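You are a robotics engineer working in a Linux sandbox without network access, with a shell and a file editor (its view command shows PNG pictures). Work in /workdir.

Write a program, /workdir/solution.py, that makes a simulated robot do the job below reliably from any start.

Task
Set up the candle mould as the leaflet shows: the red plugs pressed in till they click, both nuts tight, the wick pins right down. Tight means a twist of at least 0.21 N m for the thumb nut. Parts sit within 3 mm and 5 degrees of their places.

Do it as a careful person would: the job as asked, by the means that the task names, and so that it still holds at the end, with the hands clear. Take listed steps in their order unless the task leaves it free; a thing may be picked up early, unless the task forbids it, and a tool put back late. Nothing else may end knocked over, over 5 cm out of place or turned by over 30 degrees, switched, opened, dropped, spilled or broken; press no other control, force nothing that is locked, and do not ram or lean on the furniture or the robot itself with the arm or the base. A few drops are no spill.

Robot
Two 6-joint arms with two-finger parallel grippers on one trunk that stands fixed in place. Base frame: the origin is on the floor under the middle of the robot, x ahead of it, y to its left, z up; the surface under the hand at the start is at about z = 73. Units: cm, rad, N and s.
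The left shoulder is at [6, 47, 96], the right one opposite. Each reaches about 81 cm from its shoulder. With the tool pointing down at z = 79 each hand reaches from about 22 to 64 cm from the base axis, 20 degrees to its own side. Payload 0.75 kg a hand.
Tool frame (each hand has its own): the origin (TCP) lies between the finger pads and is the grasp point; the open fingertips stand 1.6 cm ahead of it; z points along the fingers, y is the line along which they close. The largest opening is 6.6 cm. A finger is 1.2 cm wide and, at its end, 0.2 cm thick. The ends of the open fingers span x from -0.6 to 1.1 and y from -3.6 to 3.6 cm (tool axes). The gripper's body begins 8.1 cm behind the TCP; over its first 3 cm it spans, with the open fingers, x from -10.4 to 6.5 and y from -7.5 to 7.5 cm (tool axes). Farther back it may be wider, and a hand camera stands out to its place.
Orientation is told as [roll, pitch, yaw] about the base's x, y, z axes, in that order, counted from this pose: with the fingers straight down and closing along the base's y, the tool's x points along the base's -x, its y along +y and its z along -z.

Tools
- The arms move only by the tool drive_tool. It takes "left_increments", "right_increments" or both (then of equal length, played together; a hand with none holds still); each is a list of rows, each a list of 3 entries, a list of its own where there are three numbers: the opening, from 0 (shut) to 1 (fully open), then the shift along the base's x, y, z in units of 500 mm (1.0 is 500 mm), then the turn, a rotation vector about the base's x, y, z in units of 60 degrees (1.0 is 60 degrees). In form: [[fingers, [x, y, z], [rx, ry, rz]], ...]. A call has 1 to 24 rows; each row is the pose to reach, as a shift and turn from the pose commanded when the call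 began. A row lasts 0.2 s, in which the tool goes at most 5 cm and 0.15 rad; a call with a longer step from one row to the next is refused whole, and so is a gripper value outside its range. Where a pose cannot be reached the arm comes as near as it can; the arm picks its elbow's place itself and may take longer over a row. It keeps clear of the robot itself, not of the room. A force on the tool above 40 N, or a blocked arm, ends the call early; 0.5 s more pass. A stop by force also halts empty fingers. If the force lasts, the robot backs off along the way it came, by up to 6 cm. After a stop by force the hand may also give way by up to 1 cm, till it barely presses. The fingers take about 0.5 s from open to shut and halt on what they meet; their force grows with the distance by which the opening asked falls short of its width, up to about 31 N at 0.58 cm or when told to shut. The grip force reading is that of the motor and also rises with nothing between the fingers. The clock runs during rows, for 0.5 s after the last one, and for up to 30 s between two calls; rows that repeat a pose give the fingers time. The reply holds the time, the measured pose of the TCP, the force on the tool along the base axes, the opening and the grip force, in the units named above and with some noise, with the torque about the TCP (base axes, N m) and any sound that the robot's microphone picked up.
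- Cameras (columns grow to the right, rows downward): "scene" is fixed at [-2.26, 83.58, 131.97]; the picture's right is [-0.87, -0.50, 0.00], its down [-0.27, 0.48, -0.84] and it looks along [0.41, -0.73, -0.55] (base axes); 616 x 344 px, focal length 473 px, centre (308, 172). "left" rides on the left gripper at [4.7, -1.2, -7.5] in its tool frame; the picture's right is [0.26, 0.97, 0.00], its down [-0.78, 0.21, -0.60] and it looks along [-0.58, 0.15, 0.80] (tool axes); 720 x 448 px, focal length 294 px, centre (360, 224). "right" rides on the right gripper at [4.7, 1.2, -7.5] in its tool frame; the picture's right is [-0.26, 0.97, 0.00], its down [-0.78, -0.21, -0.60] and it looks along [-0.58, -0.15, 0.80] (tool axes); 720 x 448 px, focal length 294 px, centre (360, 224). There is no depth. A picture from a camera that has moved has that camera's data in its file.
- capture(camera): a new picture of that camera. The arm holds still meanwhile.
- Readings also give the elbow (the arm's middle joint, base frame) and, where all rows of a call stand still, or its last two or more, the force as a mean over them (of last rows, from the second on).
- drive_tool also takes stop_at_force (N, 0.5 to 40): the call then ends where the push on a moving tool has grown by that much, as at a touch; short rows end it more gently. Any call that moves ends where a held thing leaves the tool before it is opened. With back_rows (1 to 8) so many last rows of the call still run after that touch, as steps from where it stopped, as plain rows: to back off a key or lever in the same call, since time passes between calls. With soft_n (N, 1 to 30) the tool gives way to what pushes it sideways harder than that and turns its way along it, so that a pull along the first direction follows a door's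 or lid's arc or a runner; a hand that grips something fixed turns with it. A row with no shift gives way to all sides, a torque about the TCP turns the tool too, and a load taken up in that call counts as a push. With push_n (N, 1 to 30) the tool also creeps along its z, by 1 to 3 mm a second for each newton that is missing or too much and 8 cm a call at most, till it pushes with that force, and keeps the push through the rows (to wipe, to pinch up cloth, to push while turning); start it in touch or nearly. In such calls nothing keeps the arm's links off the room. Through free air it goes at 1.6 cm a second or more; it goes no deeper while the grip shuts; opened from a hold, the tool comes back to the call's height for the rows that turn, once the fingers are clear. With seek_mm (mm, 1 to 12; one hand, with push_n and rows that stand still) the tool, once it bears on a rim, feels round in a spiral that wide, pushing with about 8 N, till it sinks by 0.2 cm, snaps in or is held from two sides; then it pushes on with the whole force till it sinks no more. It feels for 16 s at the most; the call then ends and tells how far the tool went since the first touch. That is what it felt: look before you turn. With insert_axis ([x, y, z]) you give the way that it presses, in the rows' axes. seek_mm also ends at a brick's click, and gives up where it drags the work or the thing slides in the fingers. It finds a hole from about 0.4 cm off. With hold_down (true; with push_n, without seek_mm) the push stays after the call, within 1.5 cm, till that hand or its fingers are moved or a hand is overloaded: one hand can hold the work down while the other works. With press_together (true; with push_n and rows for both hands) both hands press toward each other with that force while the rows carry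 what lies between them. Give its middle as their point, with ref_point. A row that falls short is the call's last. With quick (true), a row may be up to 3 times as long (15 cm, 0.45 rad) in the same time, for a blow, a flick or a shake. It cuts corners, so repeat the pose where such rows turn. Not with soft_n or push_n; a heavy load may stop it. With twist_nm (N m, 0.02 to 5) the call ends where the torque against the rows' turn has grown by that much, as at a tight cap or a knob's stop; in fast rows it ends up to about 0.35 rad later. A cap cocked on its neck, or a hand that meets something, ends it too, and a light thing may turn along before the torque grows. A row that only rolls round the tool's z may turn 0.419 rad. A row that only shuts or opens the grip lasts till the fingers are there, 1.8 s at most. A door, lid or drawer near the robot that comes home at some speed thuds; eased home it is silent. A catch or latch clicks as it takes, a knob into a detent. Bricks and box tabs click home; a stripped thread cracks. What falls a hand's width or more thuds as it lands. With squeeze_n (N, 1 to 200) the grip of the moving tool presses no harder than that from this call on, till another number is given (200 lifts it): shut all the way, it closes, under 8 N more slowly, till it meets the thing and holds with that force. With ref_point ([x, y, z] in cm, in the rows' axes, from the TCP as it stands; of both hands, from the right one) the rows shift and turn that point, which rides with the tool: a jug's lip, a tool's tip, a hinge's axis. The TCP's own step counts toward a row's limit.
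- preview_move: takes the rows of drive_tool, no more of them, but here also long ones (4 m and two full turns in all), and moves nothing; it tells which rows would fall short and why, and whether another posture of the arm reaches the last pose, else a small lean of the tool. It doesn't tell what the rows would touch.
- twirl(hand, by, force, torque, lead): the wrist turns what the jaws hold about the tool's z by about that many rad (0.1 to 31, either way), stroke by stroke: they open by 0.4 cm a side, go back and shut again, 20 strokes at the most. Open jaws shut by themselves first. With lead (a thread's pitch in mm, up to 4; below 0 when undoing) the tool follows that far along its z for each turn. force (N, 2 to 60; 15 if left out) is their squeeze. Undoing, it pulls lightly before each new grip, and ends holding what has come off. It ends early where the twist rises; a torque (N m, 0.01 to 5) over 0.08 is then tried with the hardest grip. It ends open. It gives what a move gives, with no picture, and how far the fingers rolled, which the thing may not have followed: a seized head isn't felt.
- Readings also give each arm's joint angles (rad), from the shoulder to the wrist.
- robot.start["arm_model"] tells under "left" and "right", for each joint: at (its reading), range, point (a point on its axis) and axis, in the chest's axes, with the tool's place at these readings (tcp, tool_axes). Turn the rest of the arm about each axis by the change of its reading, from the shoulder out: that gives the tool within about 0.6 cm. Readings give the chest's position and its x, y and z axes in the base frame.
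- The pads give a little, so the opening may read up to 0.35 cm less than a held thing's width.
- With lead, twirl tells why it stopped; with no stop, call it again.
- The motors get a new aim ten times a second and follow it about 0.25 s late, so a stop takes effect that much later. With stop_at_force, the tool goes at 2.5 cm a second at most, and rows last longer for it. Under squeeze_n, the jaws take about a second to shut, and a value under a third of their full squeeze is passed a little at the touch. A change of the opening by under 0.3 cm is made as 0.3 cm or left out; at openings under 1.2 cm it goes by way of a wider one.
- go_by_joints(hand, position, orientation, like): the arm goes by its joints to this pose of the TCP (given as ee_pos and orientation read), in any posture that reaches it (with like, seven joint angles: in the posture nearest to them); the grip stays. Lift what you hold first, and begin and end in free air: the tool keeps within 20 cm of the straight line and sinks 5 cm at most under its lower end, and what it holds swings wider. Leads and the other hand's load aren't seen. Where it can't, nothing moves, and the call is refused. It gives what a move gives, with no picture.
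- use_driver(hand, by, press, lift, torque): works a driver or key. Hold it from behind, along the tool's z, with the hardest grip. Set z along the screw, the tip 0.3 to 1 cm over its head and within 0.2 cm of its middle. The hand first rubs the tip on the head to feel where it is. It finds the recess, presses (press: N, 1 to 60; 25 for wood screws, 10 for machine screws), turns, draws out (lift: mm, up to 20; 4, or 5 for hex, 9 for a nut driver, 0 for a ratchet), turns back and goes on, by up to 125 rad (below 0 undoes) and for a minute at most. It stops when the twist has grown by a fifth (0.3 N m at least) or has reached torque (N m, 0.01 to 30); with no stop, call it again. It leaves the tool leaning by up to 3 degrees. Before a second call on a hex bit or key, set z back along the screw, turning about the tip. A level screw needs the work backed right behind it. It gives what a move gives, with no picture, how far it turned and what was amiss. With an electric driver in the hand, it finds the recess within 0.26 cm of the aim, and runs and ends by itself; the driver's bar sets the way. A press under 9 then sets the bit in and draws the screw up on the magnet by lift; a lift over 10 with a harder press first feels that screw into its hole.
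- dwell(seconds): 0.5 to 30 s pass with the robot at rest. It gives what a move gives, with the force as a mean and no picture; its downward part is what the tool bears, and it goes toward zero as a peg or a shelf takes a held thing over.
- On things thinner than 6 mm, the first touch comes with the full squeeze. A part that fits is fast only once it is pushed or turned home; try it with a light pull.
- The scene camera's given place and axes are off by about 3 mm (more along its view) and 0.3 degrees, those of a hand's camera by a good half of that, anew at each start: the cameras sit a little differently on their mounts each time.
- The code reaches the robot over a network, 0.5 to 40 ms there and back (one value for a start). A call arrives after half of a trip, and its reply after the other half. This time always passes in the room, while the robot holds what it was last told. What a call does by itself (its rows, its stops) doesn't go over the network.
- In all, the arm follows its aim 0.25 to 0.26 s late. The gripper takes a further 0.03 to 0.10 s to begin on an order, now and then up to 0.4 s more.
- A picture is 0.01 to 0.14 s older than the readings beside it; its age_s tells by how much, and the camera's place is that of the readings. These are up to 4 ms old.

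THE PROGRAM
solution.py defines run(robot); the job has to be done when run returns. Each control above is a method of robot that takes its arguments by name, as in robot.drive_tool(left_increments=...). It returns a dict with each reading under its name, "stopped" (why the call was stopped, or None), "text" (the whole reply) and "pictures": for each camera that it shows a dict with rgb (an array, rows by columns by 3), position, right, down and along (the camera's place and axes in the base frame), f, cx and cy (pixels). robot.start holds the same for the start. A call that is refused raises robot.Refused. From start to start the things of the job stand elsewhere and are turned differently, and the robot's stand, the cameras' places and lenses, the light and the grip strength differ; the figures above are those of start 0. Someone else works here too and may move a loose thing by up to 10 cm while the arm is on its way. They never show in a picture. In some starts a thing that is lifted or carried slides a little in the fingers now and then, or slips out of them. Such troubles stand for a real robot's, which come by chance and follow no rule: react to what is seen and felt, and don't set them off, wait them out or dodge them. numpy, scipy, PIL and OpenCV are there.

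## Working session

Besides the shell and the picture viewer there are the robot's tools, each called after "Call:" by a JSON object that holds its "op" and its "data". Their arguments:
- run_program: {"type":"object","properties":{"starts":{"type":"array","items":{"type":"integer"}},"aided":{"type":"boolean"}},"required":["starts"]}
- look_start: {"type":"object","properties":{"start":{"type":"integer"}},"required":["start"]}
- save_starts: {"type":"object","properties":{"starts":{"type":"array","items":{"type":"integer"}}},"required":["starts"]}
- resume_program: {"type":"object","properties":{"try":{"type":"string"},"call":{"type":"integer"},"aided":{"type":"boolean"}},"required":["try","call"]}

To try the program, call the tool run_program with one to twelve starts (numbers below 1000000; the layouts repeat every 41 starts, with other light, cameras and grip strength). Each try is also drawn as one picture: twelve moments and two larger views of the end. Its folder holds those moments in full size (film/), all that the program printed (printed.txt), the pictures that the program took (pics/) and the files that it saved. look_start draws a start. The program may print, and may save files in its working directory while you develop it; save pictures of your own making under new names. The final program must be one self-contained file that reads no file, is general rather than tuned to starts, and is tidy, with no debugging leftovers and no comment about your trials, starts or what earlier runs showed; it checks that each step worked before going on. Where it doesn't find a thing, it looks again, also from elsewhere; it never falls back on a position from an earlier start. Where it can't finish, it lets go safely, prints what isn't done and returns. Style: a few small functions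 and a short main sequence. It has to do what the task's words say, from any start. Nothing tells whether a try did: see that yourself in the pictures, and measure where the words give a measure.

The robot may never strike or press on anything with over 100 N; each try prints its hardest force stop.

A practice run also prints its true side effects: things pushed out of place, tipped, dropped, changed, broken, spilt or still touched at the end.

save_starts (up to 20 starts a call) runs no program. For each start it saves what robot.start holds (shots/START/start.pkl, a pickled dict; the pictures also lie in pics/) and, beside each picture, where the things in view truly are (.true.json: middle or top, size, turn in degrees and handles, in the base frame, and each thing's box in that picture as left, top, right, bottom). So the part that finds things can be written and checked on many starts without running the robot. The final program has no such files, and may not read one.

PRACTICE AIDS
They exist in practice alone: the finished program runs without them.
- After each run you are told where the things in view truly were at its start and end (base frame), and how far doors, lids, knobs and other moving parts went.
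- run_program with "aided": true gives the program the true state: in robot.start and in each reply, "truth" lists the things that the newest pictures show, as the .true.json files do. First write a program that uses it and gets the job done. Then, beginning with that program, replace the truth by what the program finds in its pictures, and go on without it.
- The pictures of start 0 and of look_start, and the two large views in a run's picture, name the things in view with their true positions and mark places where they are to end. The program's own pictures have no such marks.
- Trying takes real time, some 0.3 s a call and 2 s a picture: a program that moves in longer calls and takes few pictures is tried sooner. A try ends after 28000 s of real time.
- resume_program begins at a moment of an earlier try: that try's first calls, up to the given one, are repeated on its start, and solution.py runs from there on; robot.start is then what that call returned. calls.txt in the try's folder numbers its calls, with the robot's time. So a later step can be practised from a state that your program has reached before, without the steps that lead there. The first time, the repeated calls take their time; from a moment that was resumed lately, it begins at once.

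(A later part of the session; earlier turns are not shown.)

```bash
cd /workdir; wc -l src/*.py; cat dev/mk.sh; cat src/a_geo.py src/b_see.py
```

```text
  259 src/a_geo.py
  164 src/b_see.py
  306 src/c_arm.py
  341 src/d_bench.py
  239 src/e_plan.py
  469 src/f_job.py
 1778 total
#!/bin/bash
cd /workdir/src && cat [a-z]_*.py > ../dev/core.py
"""Sets up the candle mould: plugs, tubes, pan, bar, nuts and pins, in the leaflet's order.

Lengths are in cm, angles in rad, and poses are 4 x 4 matrices. The work frame has its origin
on the table under the middle of the mould's base, y along the base and z up. Each arm
calibrates itself from what its camera sees of the base, and all parts are found and measured
by fitting their outlines to the pictures.
"""
from contextlib import suppress
from dataclasses import dataclass
from itertools import islice, product, takewhile

import cv2
import numpy as np
from numpy.linalg import inv, norm
from scipy.ndimage import gaussian_filter1d, maximum_filter
from scipy.spatial import ConvexHull
from scipy.spatial.transform import Rotation

DEG = np.pi / 180
UP = np.array([0.0, 0.0, 1.0])
TABLE_HEIGHT = 73.0
RANDOM = np.random.default_rng(0)


class Trouble(Exception):
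    """A step could not be done."""


# ---------------------------------------------------------------- poses

def pose(shift=(0, 0, 0), turn=(0, 0, 0)):
    T = np.eye(4)
    T[:3, :3] = cv2.Rodrigues(np.array(turn, float))[0]
    T[:3, 3] = shift
    return T


def about(axis, angle):
    return pose(turn=np.eye(3)[axis] * angle)


def nudge(x):
    return pose(x[:3], x[3:])


def swing(T):
    """The rotation vector of a pose."""
    return Rotation.from_matrix(T[:3, :3]).as_rotvec()


def offset(T):
    """The shift and the rotation vector of a pose: the inverse of nudge."""
    return np.r_[T[:3, 3], swing(T)]


def apply(T, points):
    return np.asarray(points) @ T[:3, :3].T + T[:3, 3]


def heading(T):
    return np.arctan2(T[1, 0], T[0, 0])


def bearing(T, point):
    """The heading from a pose's origin toward a point."""
    return np.arctan2(point[1] - T[1, 3], point[0] - T[0, 3])


def flat(x, y, z=0.0, yaw=0.0):
    return pose((x, y, z), UP * yaw)


def upright(T):
    return T[2, 2] > 0.9


def spread(*sigmas):
    return np.diag(np.square(np.concatenate([np.ravel(s) for s in sigmas])))


def carried(doubt, T):
    """A doubt about a pose, given in the axes of T, in the axes that T is given in."""
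    R, lever = T[:3, :3], np.cross(np.eye(3), T[:3, 3])
    A = np.block([[R, lever @ R], [0 * R, R]])
    return A @ doubt @ A.T


DOWN = np.diag([-1.0, 1.0, -1.0, 1.0])


def pointing(yaw, tilt):
    """The tool's attitude with the fingers leaning from straight down toward the heading yaw."""
    return about(2, yaw) @ about(1, -tilt) @ DOWN


# ---------------------------------------------------------------- shapes

ANY, DARK, BRIGHT = (0, 0, 0), (0.6, 0.6, 0.5), (-0.6, -0.6, -0.5)
RED, GREEN = (-0.4, 0.9, 0.3), (0.9, 0.1, 0.3)


def box(x, y, z):
    return np.array([(a, b, c) for a in x for b in y for c in z], float)


def drum(radius, z, y=0.0):
    a = np.arange(10) * np.pi / 5
    return np.array([(radius * np.cos(t), y + radius * np.sin(t), h) for t in a for h in z])


def faces(corners):
    """The planes that bound a convex solid, repeated to a fixed number."""
    planes = ConvexHull(corners).equations
    _, first = np.unique(planes.round(4), axis=0, return_index=True)
    return np.resize(planes[first], (16, 4))


def edge(points, along, outward, tone):
    """Rows of an outline: a point, its tangent, its outward direction and the tone inside."""
    return np.hstack(np.broadcast_arrays(points, along, outward, np.array(tone, float)))


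def ring(radius, z, count, tone=ANY, y=0.0):
    a = (np.arange(count) + 0.5) * 2 * np.pi / count
    out = np.stack([np.cos(a), np.sin(a), 0 * a], 1)
    return edge(out * radius + (0, y, z), np.cross(UP, out), out, tone)


def line(a, b, count, outward, tone=ANY):
    a, b = np.array(a, float), np.array(b, float)
    steps = (np.arange(count)[:, None] + 0.5) / count
    return edge(a + steps * (b - a), (b - a) / norm(b - a), outward, tone)


def oblong(x, y, z, count, tone=ANY):
    sides = [line((s * x, -y, z), (s * x, y, z), count, (s, 0, 0), tone) for s in (-1, 1)]
    ends = [line((-x, s * y, z), (x, s * y, z), 6, (0, s, 0), tone) for s in (-1, 1)]
    return np.vstack(sides + ends)


class Shape:
    """Convex solids, the sharp edges on them, and upright rods (y, radius, foot, top, tone)."""

    def __init__(self, solids, edges, rods=()):
        self.solids = solids
        self.faces = np.array([faces(s) for s in solids])
        self.edges = np.vstack(edges)
        self.rods = rods

    def outline(self, eye):
        rows = [self.edges]
        for y, radius, foot, top, tone in self.rods:
            toward = np.arctan2(eye[1] - y, eye[0])
            half = np.arccos(min(1.0, radius / np.hypot(eye[0], eye[1] - y)))
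            for a in (toward - half, toward + half):
                out = np.array([np.cos(a), np.sin(a), 0])
                at = out * radius + (0, y, 0)
                rows.append(line(at + UP * foot, at + UP * top, 3 + int(top - foot), out, tone))
        return np.vstack(rows)

    def placed(self, T):
        return self.faces @ inv(T)


HOLES = (-7.5, -2.5, 2.5, 7.5)
POSTS = (-11.8, 11.8)
POST_TOP, BLOCK_TOP, TUBE_LENGTH = 15.2, 5.5, 8.5

BASE = Shape(
    [box((-3.75, 3.75), (-13.5, 13.5), (0, 2))] + [drum(0.4, (2, POST_TOP), y) for y in POSTS],
    [oblong(3.75, 13.5, 2, 24)] + [ring(1.25, 2, 14, DARK, y) for y in HOLES],
    [(y, 0.4, 2.3, POST_TOP - 0.2, ANY) for y in POSTS])
PLUG = Shape(
    [drum(1.2, (0, 0.8)), drum(2, (0.8, 1.43)), drum(1.45, (1.43, 2.35))],
    [ring(2, 1.43, 32), ring(2, 0.8, 32), ring(1.27, 2.35, 20)])
TUBE = Shape(
    [drum(1.75, (0, TUBE_LENGTH))],
    [ring(1.53, TUBE_LENGTH, 32, DARK), ring(1.75, TUBE_LENGTH, 32), ring(1.75, 0, 24)],
    [(0, 1.75, 0.3, TUBE_LENGTH - 0.3, ANY)])
PAN = Shape(
    [box((-2.6, 2.6), (-13.5, 13.5), (0, 0.33))]
    + [box((s * 2.45, s * 2.6), (-13.5, 13.5), (0, 1.4)) for s in (-1, 1)]
    + [box((-2.6, 2.6), (y - 0.08, y + 0.08), (0, 1.4)) for y in (-13.42, -10.4, 10.4, 13.42)],
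    [oblong(2.6, 13.5, 1.4, 24)] + [ring(1.35, 0.33, 14, ANY, y) for y in HOLES]
    + [ring(0.5, 0.33, 10, ANY, y) for y in POSTS])
BAR = Shape(
    [box((-1, 1), (-13.5, 13.5), (0, 1.2))],
    [oblong(1, 13.5, z, 24) for z in (0, 1.2)] + [ring(0.27, 1.2, 6, DARK, y) for y in HOLES]
    + [ring(0.48, 1.2, 10, ANY, y) for y in POSTS])
NUT = Shape(
    [drum(0.8, (0, 0.5)), drum(1.5, (0.5, 1.5))],
    [ring(1.475, z, 32) for z in (0.5, 1.5)] + [ring(0.41, 1.5, 14, DARK), ring(0.51, 0, 14, DARK), ring(0.79, 0, 14)],
    [(0, 1.475, 0.6, 1.4, ANY)])
PIN = Shape([drum(0.2, (0, 11.13)), drum(0.7, (11.13, 13))], [ring(0.6, 12.9, 12, GREEN), ring(0.7, 11.13, 12, GREEN)],
            [(0, 0.7, 11.3, 12.7, GREEN), (0, 0.2, 0.2, 10.9, ANY)])
BLOCK = Shape([box((-1.68, 1.68), (-6.9, 6.9), (0, BLOCK_TOP))],
              [oblong(1.68, 6.9, BLOCK_TOP, 12), oblong(1.68, 6.9, 0, 12, DARK)])
STAND = faces(box((-30, 18.2), (-100, 100), (0, 83)))[None]     # the robot's own, in its base frame
BOARD = np.array([(0, -21, 0.64), (0, 21, 0.64), (14.9, 21, 26.6), (14.9, -21, 26.6)])
LEAFLET = Shape([np.vstack([BOARD, box((0, 19), (-21, 21), (0,))])],
                [line(a, b, 24, a + b - 2 * BOARD.mean(0)) for a, b in zip(BOARD, np.roll(BOARD, 1, 0))])

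TIP = np.array([0.5, 0.0, 1.52])
FINGER = [np.vstack([box((-0.03, 1.02), (-0.06, 0.3), (1.52,)), box((-2.3, 1.8), (0.4, 2.4), (-4.5,))]),
          np.vstack([box((-2.3, 3.2), (0.4, 3.9), (-4.6, -6)), box((-2.7, 2.7), (0.4, 3.9), (-8.1,))])]
BODY = [box((-2.7, 3.0), (-7.5, 7.5), (-8.1, -11.5)), box((-3.5, 3.5), (-3.5, 3.5), (-11, -22)),
        box((-10.4, 0), (-2.3, 2.3), (-9.5, -14.5))]
FINGER_FACES = np.array([faces(corners) for corners in FINGER])
BODY_FACES = np.array([faces(corners) for corners in BODY])


def finger_poses(width):
    return [np.diag([1, s, 1, 1]) @ pose((0, width / 2, 0)) for s in (-1, 1)]


def hand_faces(width):
    return np.vstack([BODY_FACES] + [FINGER_FACES @ inv(T) for T in finger_poses(width)])


def fingertips(width):
    """The outline of the fingertips as the hand's own camera sees it."""
    edges = []
    for s, T in zip((-1, 1), finger_poses(width)):
        far, near, back, outer, heel = apply(T, [(-0.02, -0.06, 1.51), (1, -0.06, 1.5), (-0.73, 0.13, -0.5),
                                                 (0.91, 0.31, 1.5), (1.3, 1.05, -0.35)])
        edges += [line(far, near, 8, (0, -s, 1), DARK), line(far, back, 8, (-1, -s, 0), DARK),
                  line(outer, heel, 8, (1, s, 1), DARK)]
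    return Shape(BODY, edges)


def skin(solids, spacing):
    """Points all over the surfaces of these solids."""
    points = []
    for corners in solids:
        for a, b, c in corners[ConvexHull(corners).simplices]:
            n = int(max(norm(a - b), norm(b - c), norm(c - a)) / spacing * 1.5) + 1
            points += [a + (i * (b - a) + j * (c - a)) / n for i in range(n + 1) for j in range(n + 1 - i)]
    points = np.vstack([*solids, points])
    return points[np.unique(np.rint(points / spacing), axis=0, return_index=True)[1]]


def distances(points, solids):
    """For each solid, how far the nearest of the points stays outside it."""
    centre = (points.min(0) + points.max(0)) / 2
    gaps = (solids @ np.r_[centre, 1]).max(1) - norm(points - centre, axis=1).max()
    near = solids[gaps < 3].astype(np.float32)
    gaps[gaps < 3] = (near[..., :3] @ points.T.astype(np.float32) + near[..., 3:]).max(1).min(1)
    return gaps


def hidden(points, eye, solids, margin):
    """Which points lie behind or within one of the solids, grown by the margin."""
    at = solids[..., :3] @ points.T + solids[..., 3:] - margin
    rate = solids[..., :3] @ (eye - points).T
    with np.errstate(divide="ignore", invalid="ignore"):
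        crossing = -at / rate
    enter = np.where(rate < 0, crossing, 0).max(1)
    leave = np.where(rate >= 0, crossing, 1).min(1)
    return (np.maximum(enter, 0) < np.minimum(leave, 1)).any(0)


# ---------------------------------------------------------------- seeing

class View:
    """A picture, the pose of its camera, the solids of the hand that stand in its way, and the arm's joint angles."""

    def __init__(self, picture, camera, screens, joints=None):
        self.rgb = picture["rgb"]
        self.image = cv2.GaussianBlur(self.rgb.astype(np.float32) / 255, (0, 0), 0.7)
        self.focal = picture["f"]
        self.centre = np.array([picture["cx"], picture["cy"]]) - 0.5
        self.camera = camera
        self.screens = screens
        self.joints = joints

    def project(self, points):
        local = apply(inv(self.camera), points)
        return local[..., :2] / np.maximum(local[..., 2:], 1e-3) * self.focal + self.centre

    def sample(self, pixels):
        return cv2.remap(self.image, pixels.astype(np.float32), None, cv2.INTER_LINEAR,
                         borderMode=cv2.BORDER_REPLICATE)

    def shows(self, points, solids=()):
        """Which points are within the picture and clear of the robot and of these solids."""
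        pixels = self.project(points)
        seen = ((pixels > 4) & (pixels < np.array(self.rgb.shape[1::-1]) - 5)).all(1)
        screens = np.vstack([self.screens @ inv(self.camera), *solids])
        seen[seen] = ~hidden(points[seen], self.camera[:3, 3], screens, 0.1)
        return seen


def probe(view, shape, T, solids, reach):
    """For each visible point of an outline: how its image moves across the edge with the pose,
    and how strong an edge the picture has at each half pixel within reach of it."""
    eye = apply(inv(T), view.camera[:3, 3])
    rows = shape.outline(eye)
    rows = rows[~hidden(rows[:, :3], eye, shape.faces, -0.03)]
    rows = rows[view.shows(apply(T, rows[:, :3]), solids)]
    steps = np.arange(-2 * reach - 1, 2 * reach + 2) / 2
    if not len(rows):
        return np.zeros((0, 6)), np.zeros((0, len(steps) - 2))
    points, along, outward, tone = np.split(rows, 4, axis=1)
    pixels = view.project(apply(T, points))
    moves = np.stack([view.project(apply(T, points + 1e-4 * e)) - pixels for e in np.eye(3)], 2) / 1e-4
    tangent = np.einsum("nij,nj->ni", moves, along)
    tangent /= norm(tangent, axis=1, keepdims=True) + 1e-9
    normal = tangent[:, ::-1] * (1, -1)
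    slope = np.einsum("ni,nij->nj", normal, moves)
    sign = np.sign((slope * outward).sum(1, keepdims=True))
    normal, slope = normal * sign, slope * sign
    across = pixels[:, None] + normal[:, None] * steps[:, None]
    colours = sum(view.sample(across + s * tangent[:, None]) for s in (-1, 0, 1)) / 3
    change = colours[:, 2:] - colours[:, :-2]
    strength = np.where(tone.any(1, keepdims=True), np.einsum("nkc,nc->nk", change, tone), norm(change, axis=2))
    return np.hstack([slope, np.cross(points, slope)]), np.maximum(strength, 0)


def probe_all(views, *rest):
    return [np.vstack(block) for block in zip(*(probe(view, *rest) for view in views))]


def nearest_edges(strength, reach):
    """The distance in pixels to the likeliest edge of each profile, and how far to trust it."""
    left, mid, right = strength[:, :-2], strength[:, 1:-1], strength[:, 2:]
    steps = (np.arange(mid.shape[1]) - mid.shape[1] // 2) / 2
    peaks = mid * ((mid >= right) & (mid > left))
    best = np.argmax(np.sqrt(peaks) * np.exp(-0.7 * (steps / reach) ** 2), 1)
    a, b, c, peak = (v[np.arange(len(best)), best] for v in (left, mid, right, peaks))
    return steps[best] + 0.25 * np.clip((a - c) / (a - 2 * b + c - 1e-9), -2, 2), np.minimum(peak / 0.035, 1) ** 2


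def search(views, shape, T, doubt, solids):
    """Narrows a wide doubt about a pose by trying random poses against the pictures' edges."""
    x, scatter = np.zeros(6), doubt
    for _ in range(6):
        slopes, _ = probe_all(views, shape, T @ nudge(x), solids, 1)
        width = np.sqrt(((slopes @ scatter) * slopes).sum(1).mean()) if len(slopes) else 0
        if width < 1.2:
            break
        reach = int(min(3 * width + 2, 60))
        slopes, strength = probe_all(views, shape, T @ nudge(x), solids, reach)
        strength = gaussian_filter1d(strength / (strength + 0.04), width / 3, axis=1)
        tries = RANDOM.multivariate_normal(np.zeros(6), scatter, 2500, check_valid="ignore")
        tries[0] = 0
        cells = np.clip(np.rint(2 * (tries @ slopes.T + reach)), 0, 4 * reach).astype(int)
        score = strength[np.arange(len(slopes)), cells].mean(1)
        score -= 0.002 * (((x + tries) @ inv(doubt)) * (x + tries)).sum(1)
        elite = tries[np.argsort(-score)[:40]]
        x = x + elite[0]
        scatter = 0.7 * (elite - elite[0]).T @ (elite - elite[0]) / len(elite)
    return x


@dataclass
class Fit:
    pose: np.ndarray
    match: float            # the share of the visible outline that lies on edges of the pictures
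    count: int              # how many points of the outline are visible
    weight: np.ndarray      # what the pictures alone tell about the pose: normal matrix ...
    pull: np.ndarray        # ... and right-hand side


def fit(views, shape, T, doubt, solids=()):
    """The pose near T (doubt: its covariance, in its own axes) at which the outline fits the views."""
    x = search(views, shape, T, doubt, solids)
    for reach in (4, 3, 2, 2):
        slopes, strength = probe_all(views, shape, T @ nudge(x), solids, reach)
        gaps, trust = nearest_edges(strength, reach)
        step = np.zeros(6)
        for _ in range(4):
            weights = trust / (1 + ((gaps - slopes @ step) / (0.3 * reach)) ** 2)
            weight, pull = slopes.T @ (slopes * weights[:, None]), slopes.T @ (weights * gaps)
            step = np.linalg.solve(weight + inv(doubt), pull - inv(doubt) @ x)
        x = x + step
    match = (np.sqrt(trust) * (abs(gaps - slopes @ step) < 1)).sum() / max(len(gaps), 1)
    return Fit(T @ nudge(x), match, len(gaps), weight, pull - weight @ step)


CELL = 0.15


def edge_map(views, corner, size, z):
    """The edges of the views laid onto the plane at height z, as doubled directions, and averaged."""
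    x, y = np.meshgrid(*(corner[k] + CELL * np.arange(int(size[k] / CELL)) for k in (0, 1)), indexing="ij")
    points = np.stack([x, y, np.full_like(x, z)], -1)
    total, cover = np.zeros(x.shape + (2,), np.float32), np.full(x.shape, 0.5, np.float32)
    for view in views:
        rough = points[::6, ::6]
        seen = view.shows(rough.reshape(-1, 3)).reshape(rough.shape[:2]).astype(np.uint8)
        if not seen.any():
            continue
        seen = cv2.resize(cv2.erode(seen, None), None, fx=6, fy=6, interpolation=cv2.INTER_NEAREST)
        seen = seen[:len(x), :x.shape[1]]
        image = view.sample(view.project(points))
        gx, gy = cv2.Sobel(image, -1, 0, 1), cv2.Sobel(image, -1, 1, 0)
        doubled = np.dstack([(gx * gx - gy * gy).sum(2), 2 * (gx * gy).sum(2)])
        total += doubled * (seen / (np.hypot(*doubled.transpose(2, 0, 1)) + 0.15))[..., None]
        cover += seen
    return total / cover[..., None]


def candidates(views, shape, attitudes, z, area, count, blur=1.0):
    """The poses, each one of these attitudes shifted within the area, whose edges near height z best match the views."""
    edges = cv2.GaussianBlur(edge_map(views, *area, z), (0, 0), blur)
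    best, choice = np.zeros(edges.shape[:2]), np.zeros(edges.shape[:2], int)
    for index, T in enumerate(attitudes):
        rows = shape.outline(apply(inv(T), (1, 0, 100)))
        rows = rows[abs(apply(T, rows[:, :3])[:, 2] - z) < 1.15]
        cells = np.rint(apply(T, rows[:, :3])[:, :2] / CELL).astype(int)
        half = abs(cells).max()
        u, v, _ = T[:3, :3] @ rows[:, 3:6].T
        stencil = np.zeros((2, 2 * half + 1, 2 * half + 1), np.float32)
        np.add.at(stencil, (slice(None), *(cells + half).T), np.array([v * v - u * u, -2 * u * v]) / (u @ u + v @ v))
        score = sum(cv2.filter2D(edges[..., k], -1, stencil[k], borderType=cv2.BORDER_CONSTANT) for k in (0, 1))
        choice[score > best], best = index, np.maximum(score, best)
    peaks = sorted(zip(*np.nonzero((best == maximum_filter(best, 15)) & (best > 0.02))), key=lambda p: -best[p])
    return [flat(*(area[0] + CELL * np.array(p))) @ attitudes[choice[p]] for p in peaks[:count]]


def headings(first, last, step, T=np.eye(4)):
    """A pose turned about the vertical by each of these angles, given in degrees."""
    return [about(2, angle * DEG) @ T for angle in range(first, last, step)]
```

```bash
cd /workdir; cat src/c_arm.py
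```

```text
# ---------------------------------------------------------------- arms

UPPER_ARM = np.array([5.955, 0.0, 30.0])
FOREARM, HAND = 30.0, 19.98
LIMITS = np.array([(-3, 3), (-1.75, 1.2), (0.36, 3), (-3, 3), (0.18, 2.16), (-3, 3)])
RESERVE = np.array([0.1, 0.07, 0.2, 0.1, 0.08, 0.1])       # what a plan leaves of them


def links(q):
    """The poses of the elbow, the wrist and the tool, from the shoulder."""
    elbow = about(2, q[0]) @ about(1, q[1]) @ pose(UPPER_ARM, (0, q[2], 0))
    wrist = elbow @ pose(UP * FOREARM, UP * q[3]) @ about(1, q[4])
    return elbow, wrist, wrist @ pose(UP * HAND, UP * q[5])


def joints_for(tool):
    """The joint angles for a tool pose given from the shoulder; the elbow straightens if it is too far."""
    wrist = tool[:3, 3] - HAND * tool[:3, 2]
    upper, kink = norm(UPPER_ARM), np.arctan2(UPPER_ARM[0], UPPER_ARM[2])
    bend = np.arccos(np.clip((wrist @ wrist - upper ** 2 - FOREARM ** 2) / (2 * upper * FOREARM), -1, 1))
    waist = np.arctan2(wrist[1], wrist[0])
    lean = np.arctan2(np.hypot(*wrist[:2]), wrist[2]) - np.arctan2(FOREARM * np.sin(bend), upper + FOREARM * np.cos(bend))
    M = (about(2, waist) @ about(1, lean + bend)).T @ tool
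    return np.array([waist, lean - kink, bend + kink, np.arctan2(M[1, 2], M[0, 2]),
                     np.arccos(np.clip(M[2, 2], -1, 1)), np.arctan2(M[2, 1], -M[2, 0])])


FINGER_SKIN = np.vstack([skin(FINGER[:1], 0.55), skin(FINGER[1:], 0.9)])
BODY_SKIN = skin(BODY + [box((2, 6.5), (-2.1, 2.1), (-7.3, -9.5))], 1.3)
FOREARM_BOX = box((-3, 3), (-3, 3), (-3, FOREARM + 3))
FOREARM_FACES, FOREARM_SKIN = faces(FOREARM_BOX)[None], skin([FOREARM_BOX], 3)
FULL_WIDTH = 6.6
BACK = pose((0, 0, -5))
HAND_SKIN = np.vstack([BODY_SKIN[::3]] + [apply(T, FINGER_SKIN[::3]) for T in finger_poses(FULL_WIDTH)])
STIFFNESS = np.array([90, 210, 280, 50, 85, 35])    # N m / rad
SLACK = np.array([0.010, 0.0, 0.012, 0.008, 0.010, 0.008])     # a joint's move that surely breaks its friction


def allowed(q, reserve=0):
    """Whether the joints are within their limits and the hand is clear of the robot's stand."""
    if (q < LIMITS[:, 0] + reserve * RESERVE).any() or (q > LIMITS[:, 1] - reserve * RESERVE).any():
        return False
    x, _, z = apply(links(q)[2], HAND_SKIN).T - 0.5 * reserve
    return not ((x < 12) & (z < -13)).any()


def jacobian(q, point):
    """How a point of the tool moves, and how the tool turns, with each joint."""
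    here = links(q)[2] @ pose(point)
    moved = [links(q + 1e-5 * e)[2] @ pose(point) for e in np.eye(6)]
    return np.transpose([np.r_[(T - here)[:3, 3], swing(T @ inv(here))] for T in moved]) / 1e-5


def lag(q, way):
    """How far each joint stays behind its aim when it comes from this side: by weight and by friction."""
    lever = jacobian(q, (0, 0, -10))[2]
    weight = lever * (0, 0.5, 0.3, 1.1, 0.5, 0) + (0, 4.2, 0, 0, 0, 0)
    friction = np.array([4.5, 0.24 * abs(lever[1]), 7, 2, 2.5, 4])
    return (weight + friction * way) / 1000


def read_pose(reply, side):
    roll, pitch, yaw = reply[side + "_orientation"]
    return pose(reply[side + "_ee_pos"], UP * yaw) @ about(1, pitch) @ about(0, roll) @ DOWN


def camera_pose(picture):
    u, _, vt = np.linalg.svd(np.transpose([picture["right"], picture["down"], picture["along"]]))
    T = pose(picture["position"])
    T[:3, :3] = u @ vt
    return T


class Geometry:
    """Where an arm's tool truly is, in the work frame, for the joint angles that it reads.

    The unknown errors are the joints' zeros, the pose of the shoulder and that of the tool."""
    PRIOR = spread([2.2 * DEG] * 6, [4, 4, 0.6], [0.3 * DEG, 0.3 * DEG, 5 * DEG], [0.3] * 3, [0.3 * DEG] * 3)
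    JITTER = spread([0.03] * 3, [0.07 * DEG] * 3)

    def __init__(self, shoulder):
        self.shoulder = shoulder
        self.errors = np.zeros(18)
        self.doubt = self.PRIOR
        self.sightings = []

    def root(self):
        return self.shoulder @ nudge(self.errors[6:12])

    def tool(self, q, errors=None):
        e = self.errors if errors is None else errors
        return self.shoulder @ nudge(e[6:12]) @ links(q + e[:6])[2] @ nudge(e[12:])

    def joints(self, tool, reserve=0):
        """The readings that put the tool there, or None where the arm doesn't reach."""
        q = joints_for(inv(self.root()) @ tool @ inv(nudge(self.errors[12:]))) - self.errors[:6]
        return q if allowed(q, reserve) else None

    def sensitivity(self, q):
        """How the errors move the tool, as shifts and turns about the work frame's origin."""
        back = inv(self.tool(q))
        return np.transpose([offset(self.tool(q, self.errors + 1e-3 * e) @ back) / 1e-3 for e in np.eye(18)])

    def learn(self, q, seen, found):
        """Takes in a fit of the base, by which the tool stood at the pose seen for these readings."""
        damp = inv(np.eye(6) + found.weight @ self.JITTER)
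        self.sightings.append((q, seen, self.sensitivity(q), damp @ found.weight, damp @ found.pull))
        self.solve()

    def solve(self):
        for _ in range(3):
            normal, rest = inv(self.PRIOR), -inv(self.PRIOR) @ self.errors
            for q, seen, slopes, weight, pull in self.sightings:
                miss = offset(self.tool(q) @ inv(seen))
                trust = 1 / (1 + miss @ weight @ miss / 40)
                normal = normal + trust * slopes.T @ weight @ slopes
                rest = rest - trust * slopes.T @ (weight @ miss + pull)
            self.doubt = inv(normal)
            self.errors = self.errors + self.doubt @ rest


class Stopped(Trouble):
    """The robot ended a move early."""


class Arm:
    """One arm with its camera. Its joints are soft and stick, so each is aimed past where it is to go."""

    def __init__(self, robot, side):
        start = robot.start
        self.robot, self.side = robot, side
        self.mount = pose(np.round(np.add(start["chest position"], start["arm_model"][side]["point"][1]), 1))
        self.sign = np.sign(self.mount[1, 3])
        self.rest = joints_for(pose((23, -4 * self.sign, 8)) @ pointing(-0.2 * self.sign, 0))
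        self.geometry = Geometry(pose(-UP * TABLE_HEIGHT) @ self.mount)
        self.lens = inv(read_pose(start, side)) @ camera_pose(start["pictures"][side])
        self.way = np.zeros(6)          # the side from which each joint came last
        self.trim = np.zeros(6)         # what its aim needs here beyond the usual lag
        self.opening = FULL_WIDTH
        self.held, self.hold, self.grip = None, None, None
        self.heard = ""
        self.read(start)
        self.goal, self.aim = self.q, self.q + lag(self.q, 0)

    def read(self, reply):
        self.reply = reply
        self.q = joints_for(inv(self.mount) @ read_pose(reply, self.side))
        self.width = reply[self.side + "_grip_width"]
        self.heard += reply.get("text", "").partition("heard:")[2].split("\n")[0]

    def tool(self):
        return self.geometry.tool(self.q)

    def restart(self):
        """Gives the arm an absolute aim where it stands, so that all later shifts count from a known pose."""
        T = self.mount @ links(self.q + lag(self.q, 0))[2]
        M = T @ DOWN
        angles = np.round([np.arctan2(M[2, 1], M[2, 2]), -np.arcsin(M[2, 0]), heading(M)], 3).tolist()
        told = {self.side + "_ee_pos": T[:3, 3].round(2).tolist(), self.side + "_orientation": angles}
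        try:
            self.read(self.robot.go_by_joints(hand=self.side, position=told[self.side + "_ee_pos"], orientation=angles,
                                              like=self.reply[self.side + "_joint angles"]))
            self.goal, self.aim = self.q, joints_for(inv(self.mount) @ read_pose(told, self.side))
        except self.robot.Refused:
            self.goal = self.aim = self.q

    def send(self, aims, **options):
        """Plays these joint aims, one a row."""
        rows = [self.aim]
        for aim in aims:
            step = offset(inv(links(rows[-1])[2]) @ links(aim)[2])
            count = int(max(norm(step[:3]) / 4.5, norm(step[3:]) / 0.14)) + 1
            rows += list(np.linspace(rows[-1], aim, count + 1)[1:])
        for first in range(1, len(rows), 22):
            start, increments = links(self.aim)[2], []
            for self.aim in rows[first:first + 22]:
                T = links(self.aim)[2]
                increments.append([self.opening / FULL_WIDTH, ((T - start)[:3, 3] / 50).tolist(),
                                   (swing(T @ inv(start)) / (60 * DEG)).tolist()])
            self.read(self.robot.drive_tool(**{self.side + "_increments": increments}, **options))
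            if self.reply["stopped"] or "out of reach" in self.reply["text"]:
                print("    STOP", [l for l in self.reply["text"].split("\n") if not l.startswith(("left_", "right_", "time", "chest"))])  #D
                why = self.reply["stopped"] or f"out of the {self.side} arm's reach"
                self.restart()
                raise Stopped(why)

    def follow(self, path, pace=3.5, **options):
        """Goes through these joint angles at up to pace cm a row, easing in and out."""
        path = np.array([self.goal, *path])
        steps = np.diff(path, axis=0)
        marks = np.r_[0, np.cumsum(np.maximum(norm(steps[:, :3], axis=1) * 45, norm(steps[:, 3:], axis=1) * 28) + 1e-6)]
        count = int(marks[-1] / pace) + 2
        speeds = np.minimum(np.minimum(np.arange(count) + 1, count - np.arange(count) - 0.3), 2)
        aims = []
        for mark in marks[-1] * np.cumsum(speeds) / speeds.sum():
            leg = steps[min(np.searchsorted(marks, mark), len(steps)) - 1]
            self.way = np.where(abs(leg) > 0.001, np.sign(leg), self.way * 0.5)
            self.goal = np.array([np.interp(mark, marks, joint) for joint in path.T])
            aims.append(self.goal + lag(self.goal, self.way) + self.trim)
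        self.send(aims + aims[-1:], **options)

    def glide(self, *poses, pace=1.5, **options):
        """Takes the tool along straight lines through these poses."""
        legs = [self.line(a, b) for a, b in zip([self.geometry.tool(self.goal), *poses], poses)]
        if None in legs:
            raise Trouble(f"out of the {self.side} arm's reach")
        self.follow(sum(legs, []), pace, **options)

    def settle(self, T, points, tolerance):
        """Comes down onto a pose, and again with a better aim, till these points of the tool are in place."""
        self.glide(pose(UP * 0.7) @ T)
        above, goal = self.goal, self.geometry.joints(T)
        if goal is None:
            raise Trouble(f"out of the {self.side} arm's reach")
        run_up = goal + np.where(above < goal, -1, 1) * np.maximum(abs(above - goal), SLACK)
        log = []  #D
        for attempt in range(1, 10):
            self.follow([run_up, goal], 0.3)
            miss = norm((apply(self.tool(), points) - apply(T, points)) * (1, 1, 0.5), axis=1).max()
            log.append(round(float(miss) * 10, 1))  #D
            if miss < tolerance * (0.9 + 0.1 * attempt) or attempt == 9:
                break
            self.trim += (self.goal - self.q) / (attempt + 0.4)
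        print("       settle", log)  #D

    def press(self, point, force):
        """Stays where it was sent, but bears down at a point of the tool with this force."""
        load = -force * jacobian(self.goal, point)[2] / 100 / STIFFNESS
        aim = self.goal + lag(self.goal, self.way) + self.trim + load
        self.send(list(np.linspace(self.aim, aim, 3 + int(force / 5))[1:]) + [aim])

    def open(self, width):
        self.opening = min(width, FULL_WIDTH)
        self.send([self.aim])

    def close(self, force):
        self.opening = 0
        self.send([self.aim], squeeze_n=force)

    def grips(self, hold):
        """Whether the shut fingers have something between them that is wide enough for this hold."""
        return self.opening == 0 and self.width > hold.grip.span - 1.7

    def look(self):
        picture = self.robot.capture(camera=self.side)["pictures"][self.side]
        return View(picture, self.tool() @ self.lens, hand_faces(self.width) @ self.lens, self.q)

    def solids(self):
        """The hand and the forearm where they stand."""
        forearm = self.geometry.root() @ links(self.q + self.geometry.errors[:6])[0]
        return np.vstack([hand_faces(self.width) @ inv(self.tool()), FOREARM_FACES @ inv(forearm)])

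    def gaps(self, q, solids, width=None, load=True):
        """How far the arm at these angles, with what it holds, stays from each solid."""
        tool = self.geometry.tool(q)
        forearm = self.geometry.root() @ links(q + self.geometry.errors[:6])[0]
        fingers = np.vstack([apply(tool @ T, FINGER_SKIN) for T in finger_poses(self.width if width is None else width)])
        gaps = [distances(fingers, solids), distances(apply(tool, BODY_SKIN), solids) - 0.3,
                distances(apply(forearm, FOREARM_SKIN), solids) - 2]
        if self.held and load:
            gaps.append(distances(apply(tool @ self.grip, self.held.kind.skin), solids))
        return np.min(gaps, 0)

    def line(self, start, end):
        """Joint angles that take the tool straight from one pose to another, or None."""
        move = offset(inv(start) @ end)
        count = int(max(norm(move[:3]) / 1.5, norm(move[3:]) / 0.08)) + 1
        path = [self.geometry.joints(start @ nudge(move * k / count)) for k in range(1, count + 1)]
        return None if any(q is None for q in path) else path

    def raised(self, T, height):
        """The tool's pose lifted to this height, and drawn toward the shoulder as far as that needs."""
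        back = (self.geometry.root() - T)[:3, 3] * (1, 1, 0)
        vias = (pose(UP * max(0, height - T[2, 3]) + back * share) @ T for share in np.arange(0, 0.4, 0.03))
        return next((via for via in vias if self.geometry.joints(via, 0.7) is not None), T)

    def climb(self, q, height, solids):
        """A clear way from these joint angles up to a height, or None. The shoulder lifts what a line can't reach."""
        T, floor = self.geometry.tool(q), min(self.gaps(q, solids).min() - 0.25, 0.8)
        if height <= T[2, 3]:
            return [q]
        for first in (T, T @ BACK):
            path = self.line(T, first)
            if path:
                path += self.line(first, self.raised(first, height)) or []
                while self.geometry.tool(path[-1])[2, 3] < height - 1 and allowed(path[-1]):
                    path.append(path[-1] - (0, 0.04, 0, 0, 0, 0))
                if all(self.gaps(each, solids).min() > floor for each in path):
                    return path
        return None

    def route(self, goal, solids, lowest):
        """The lowest way to these joint angles that keeps well clear: up, across and down. Or None."""
        best, best_gap = None, 0.3
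        for height in np.arange(lowest, 40, 4):
            up, down = self.climb(self.q, height, solids), self.climb(goal, height, solids)
            if up and down:
                level = np.linspace(up[-1], down[-1], int(norm(down[-1] - up[-1]) / 0.04) + 2)
                gap = min(self.gaps(q, solids).min() if allowed(q) else 0 for q in level)
                if gap > best_gap:
                    best, best_gap = up + down[::-1] + [goal], gap
                if gap > 1.6:
                    break
        return best
```

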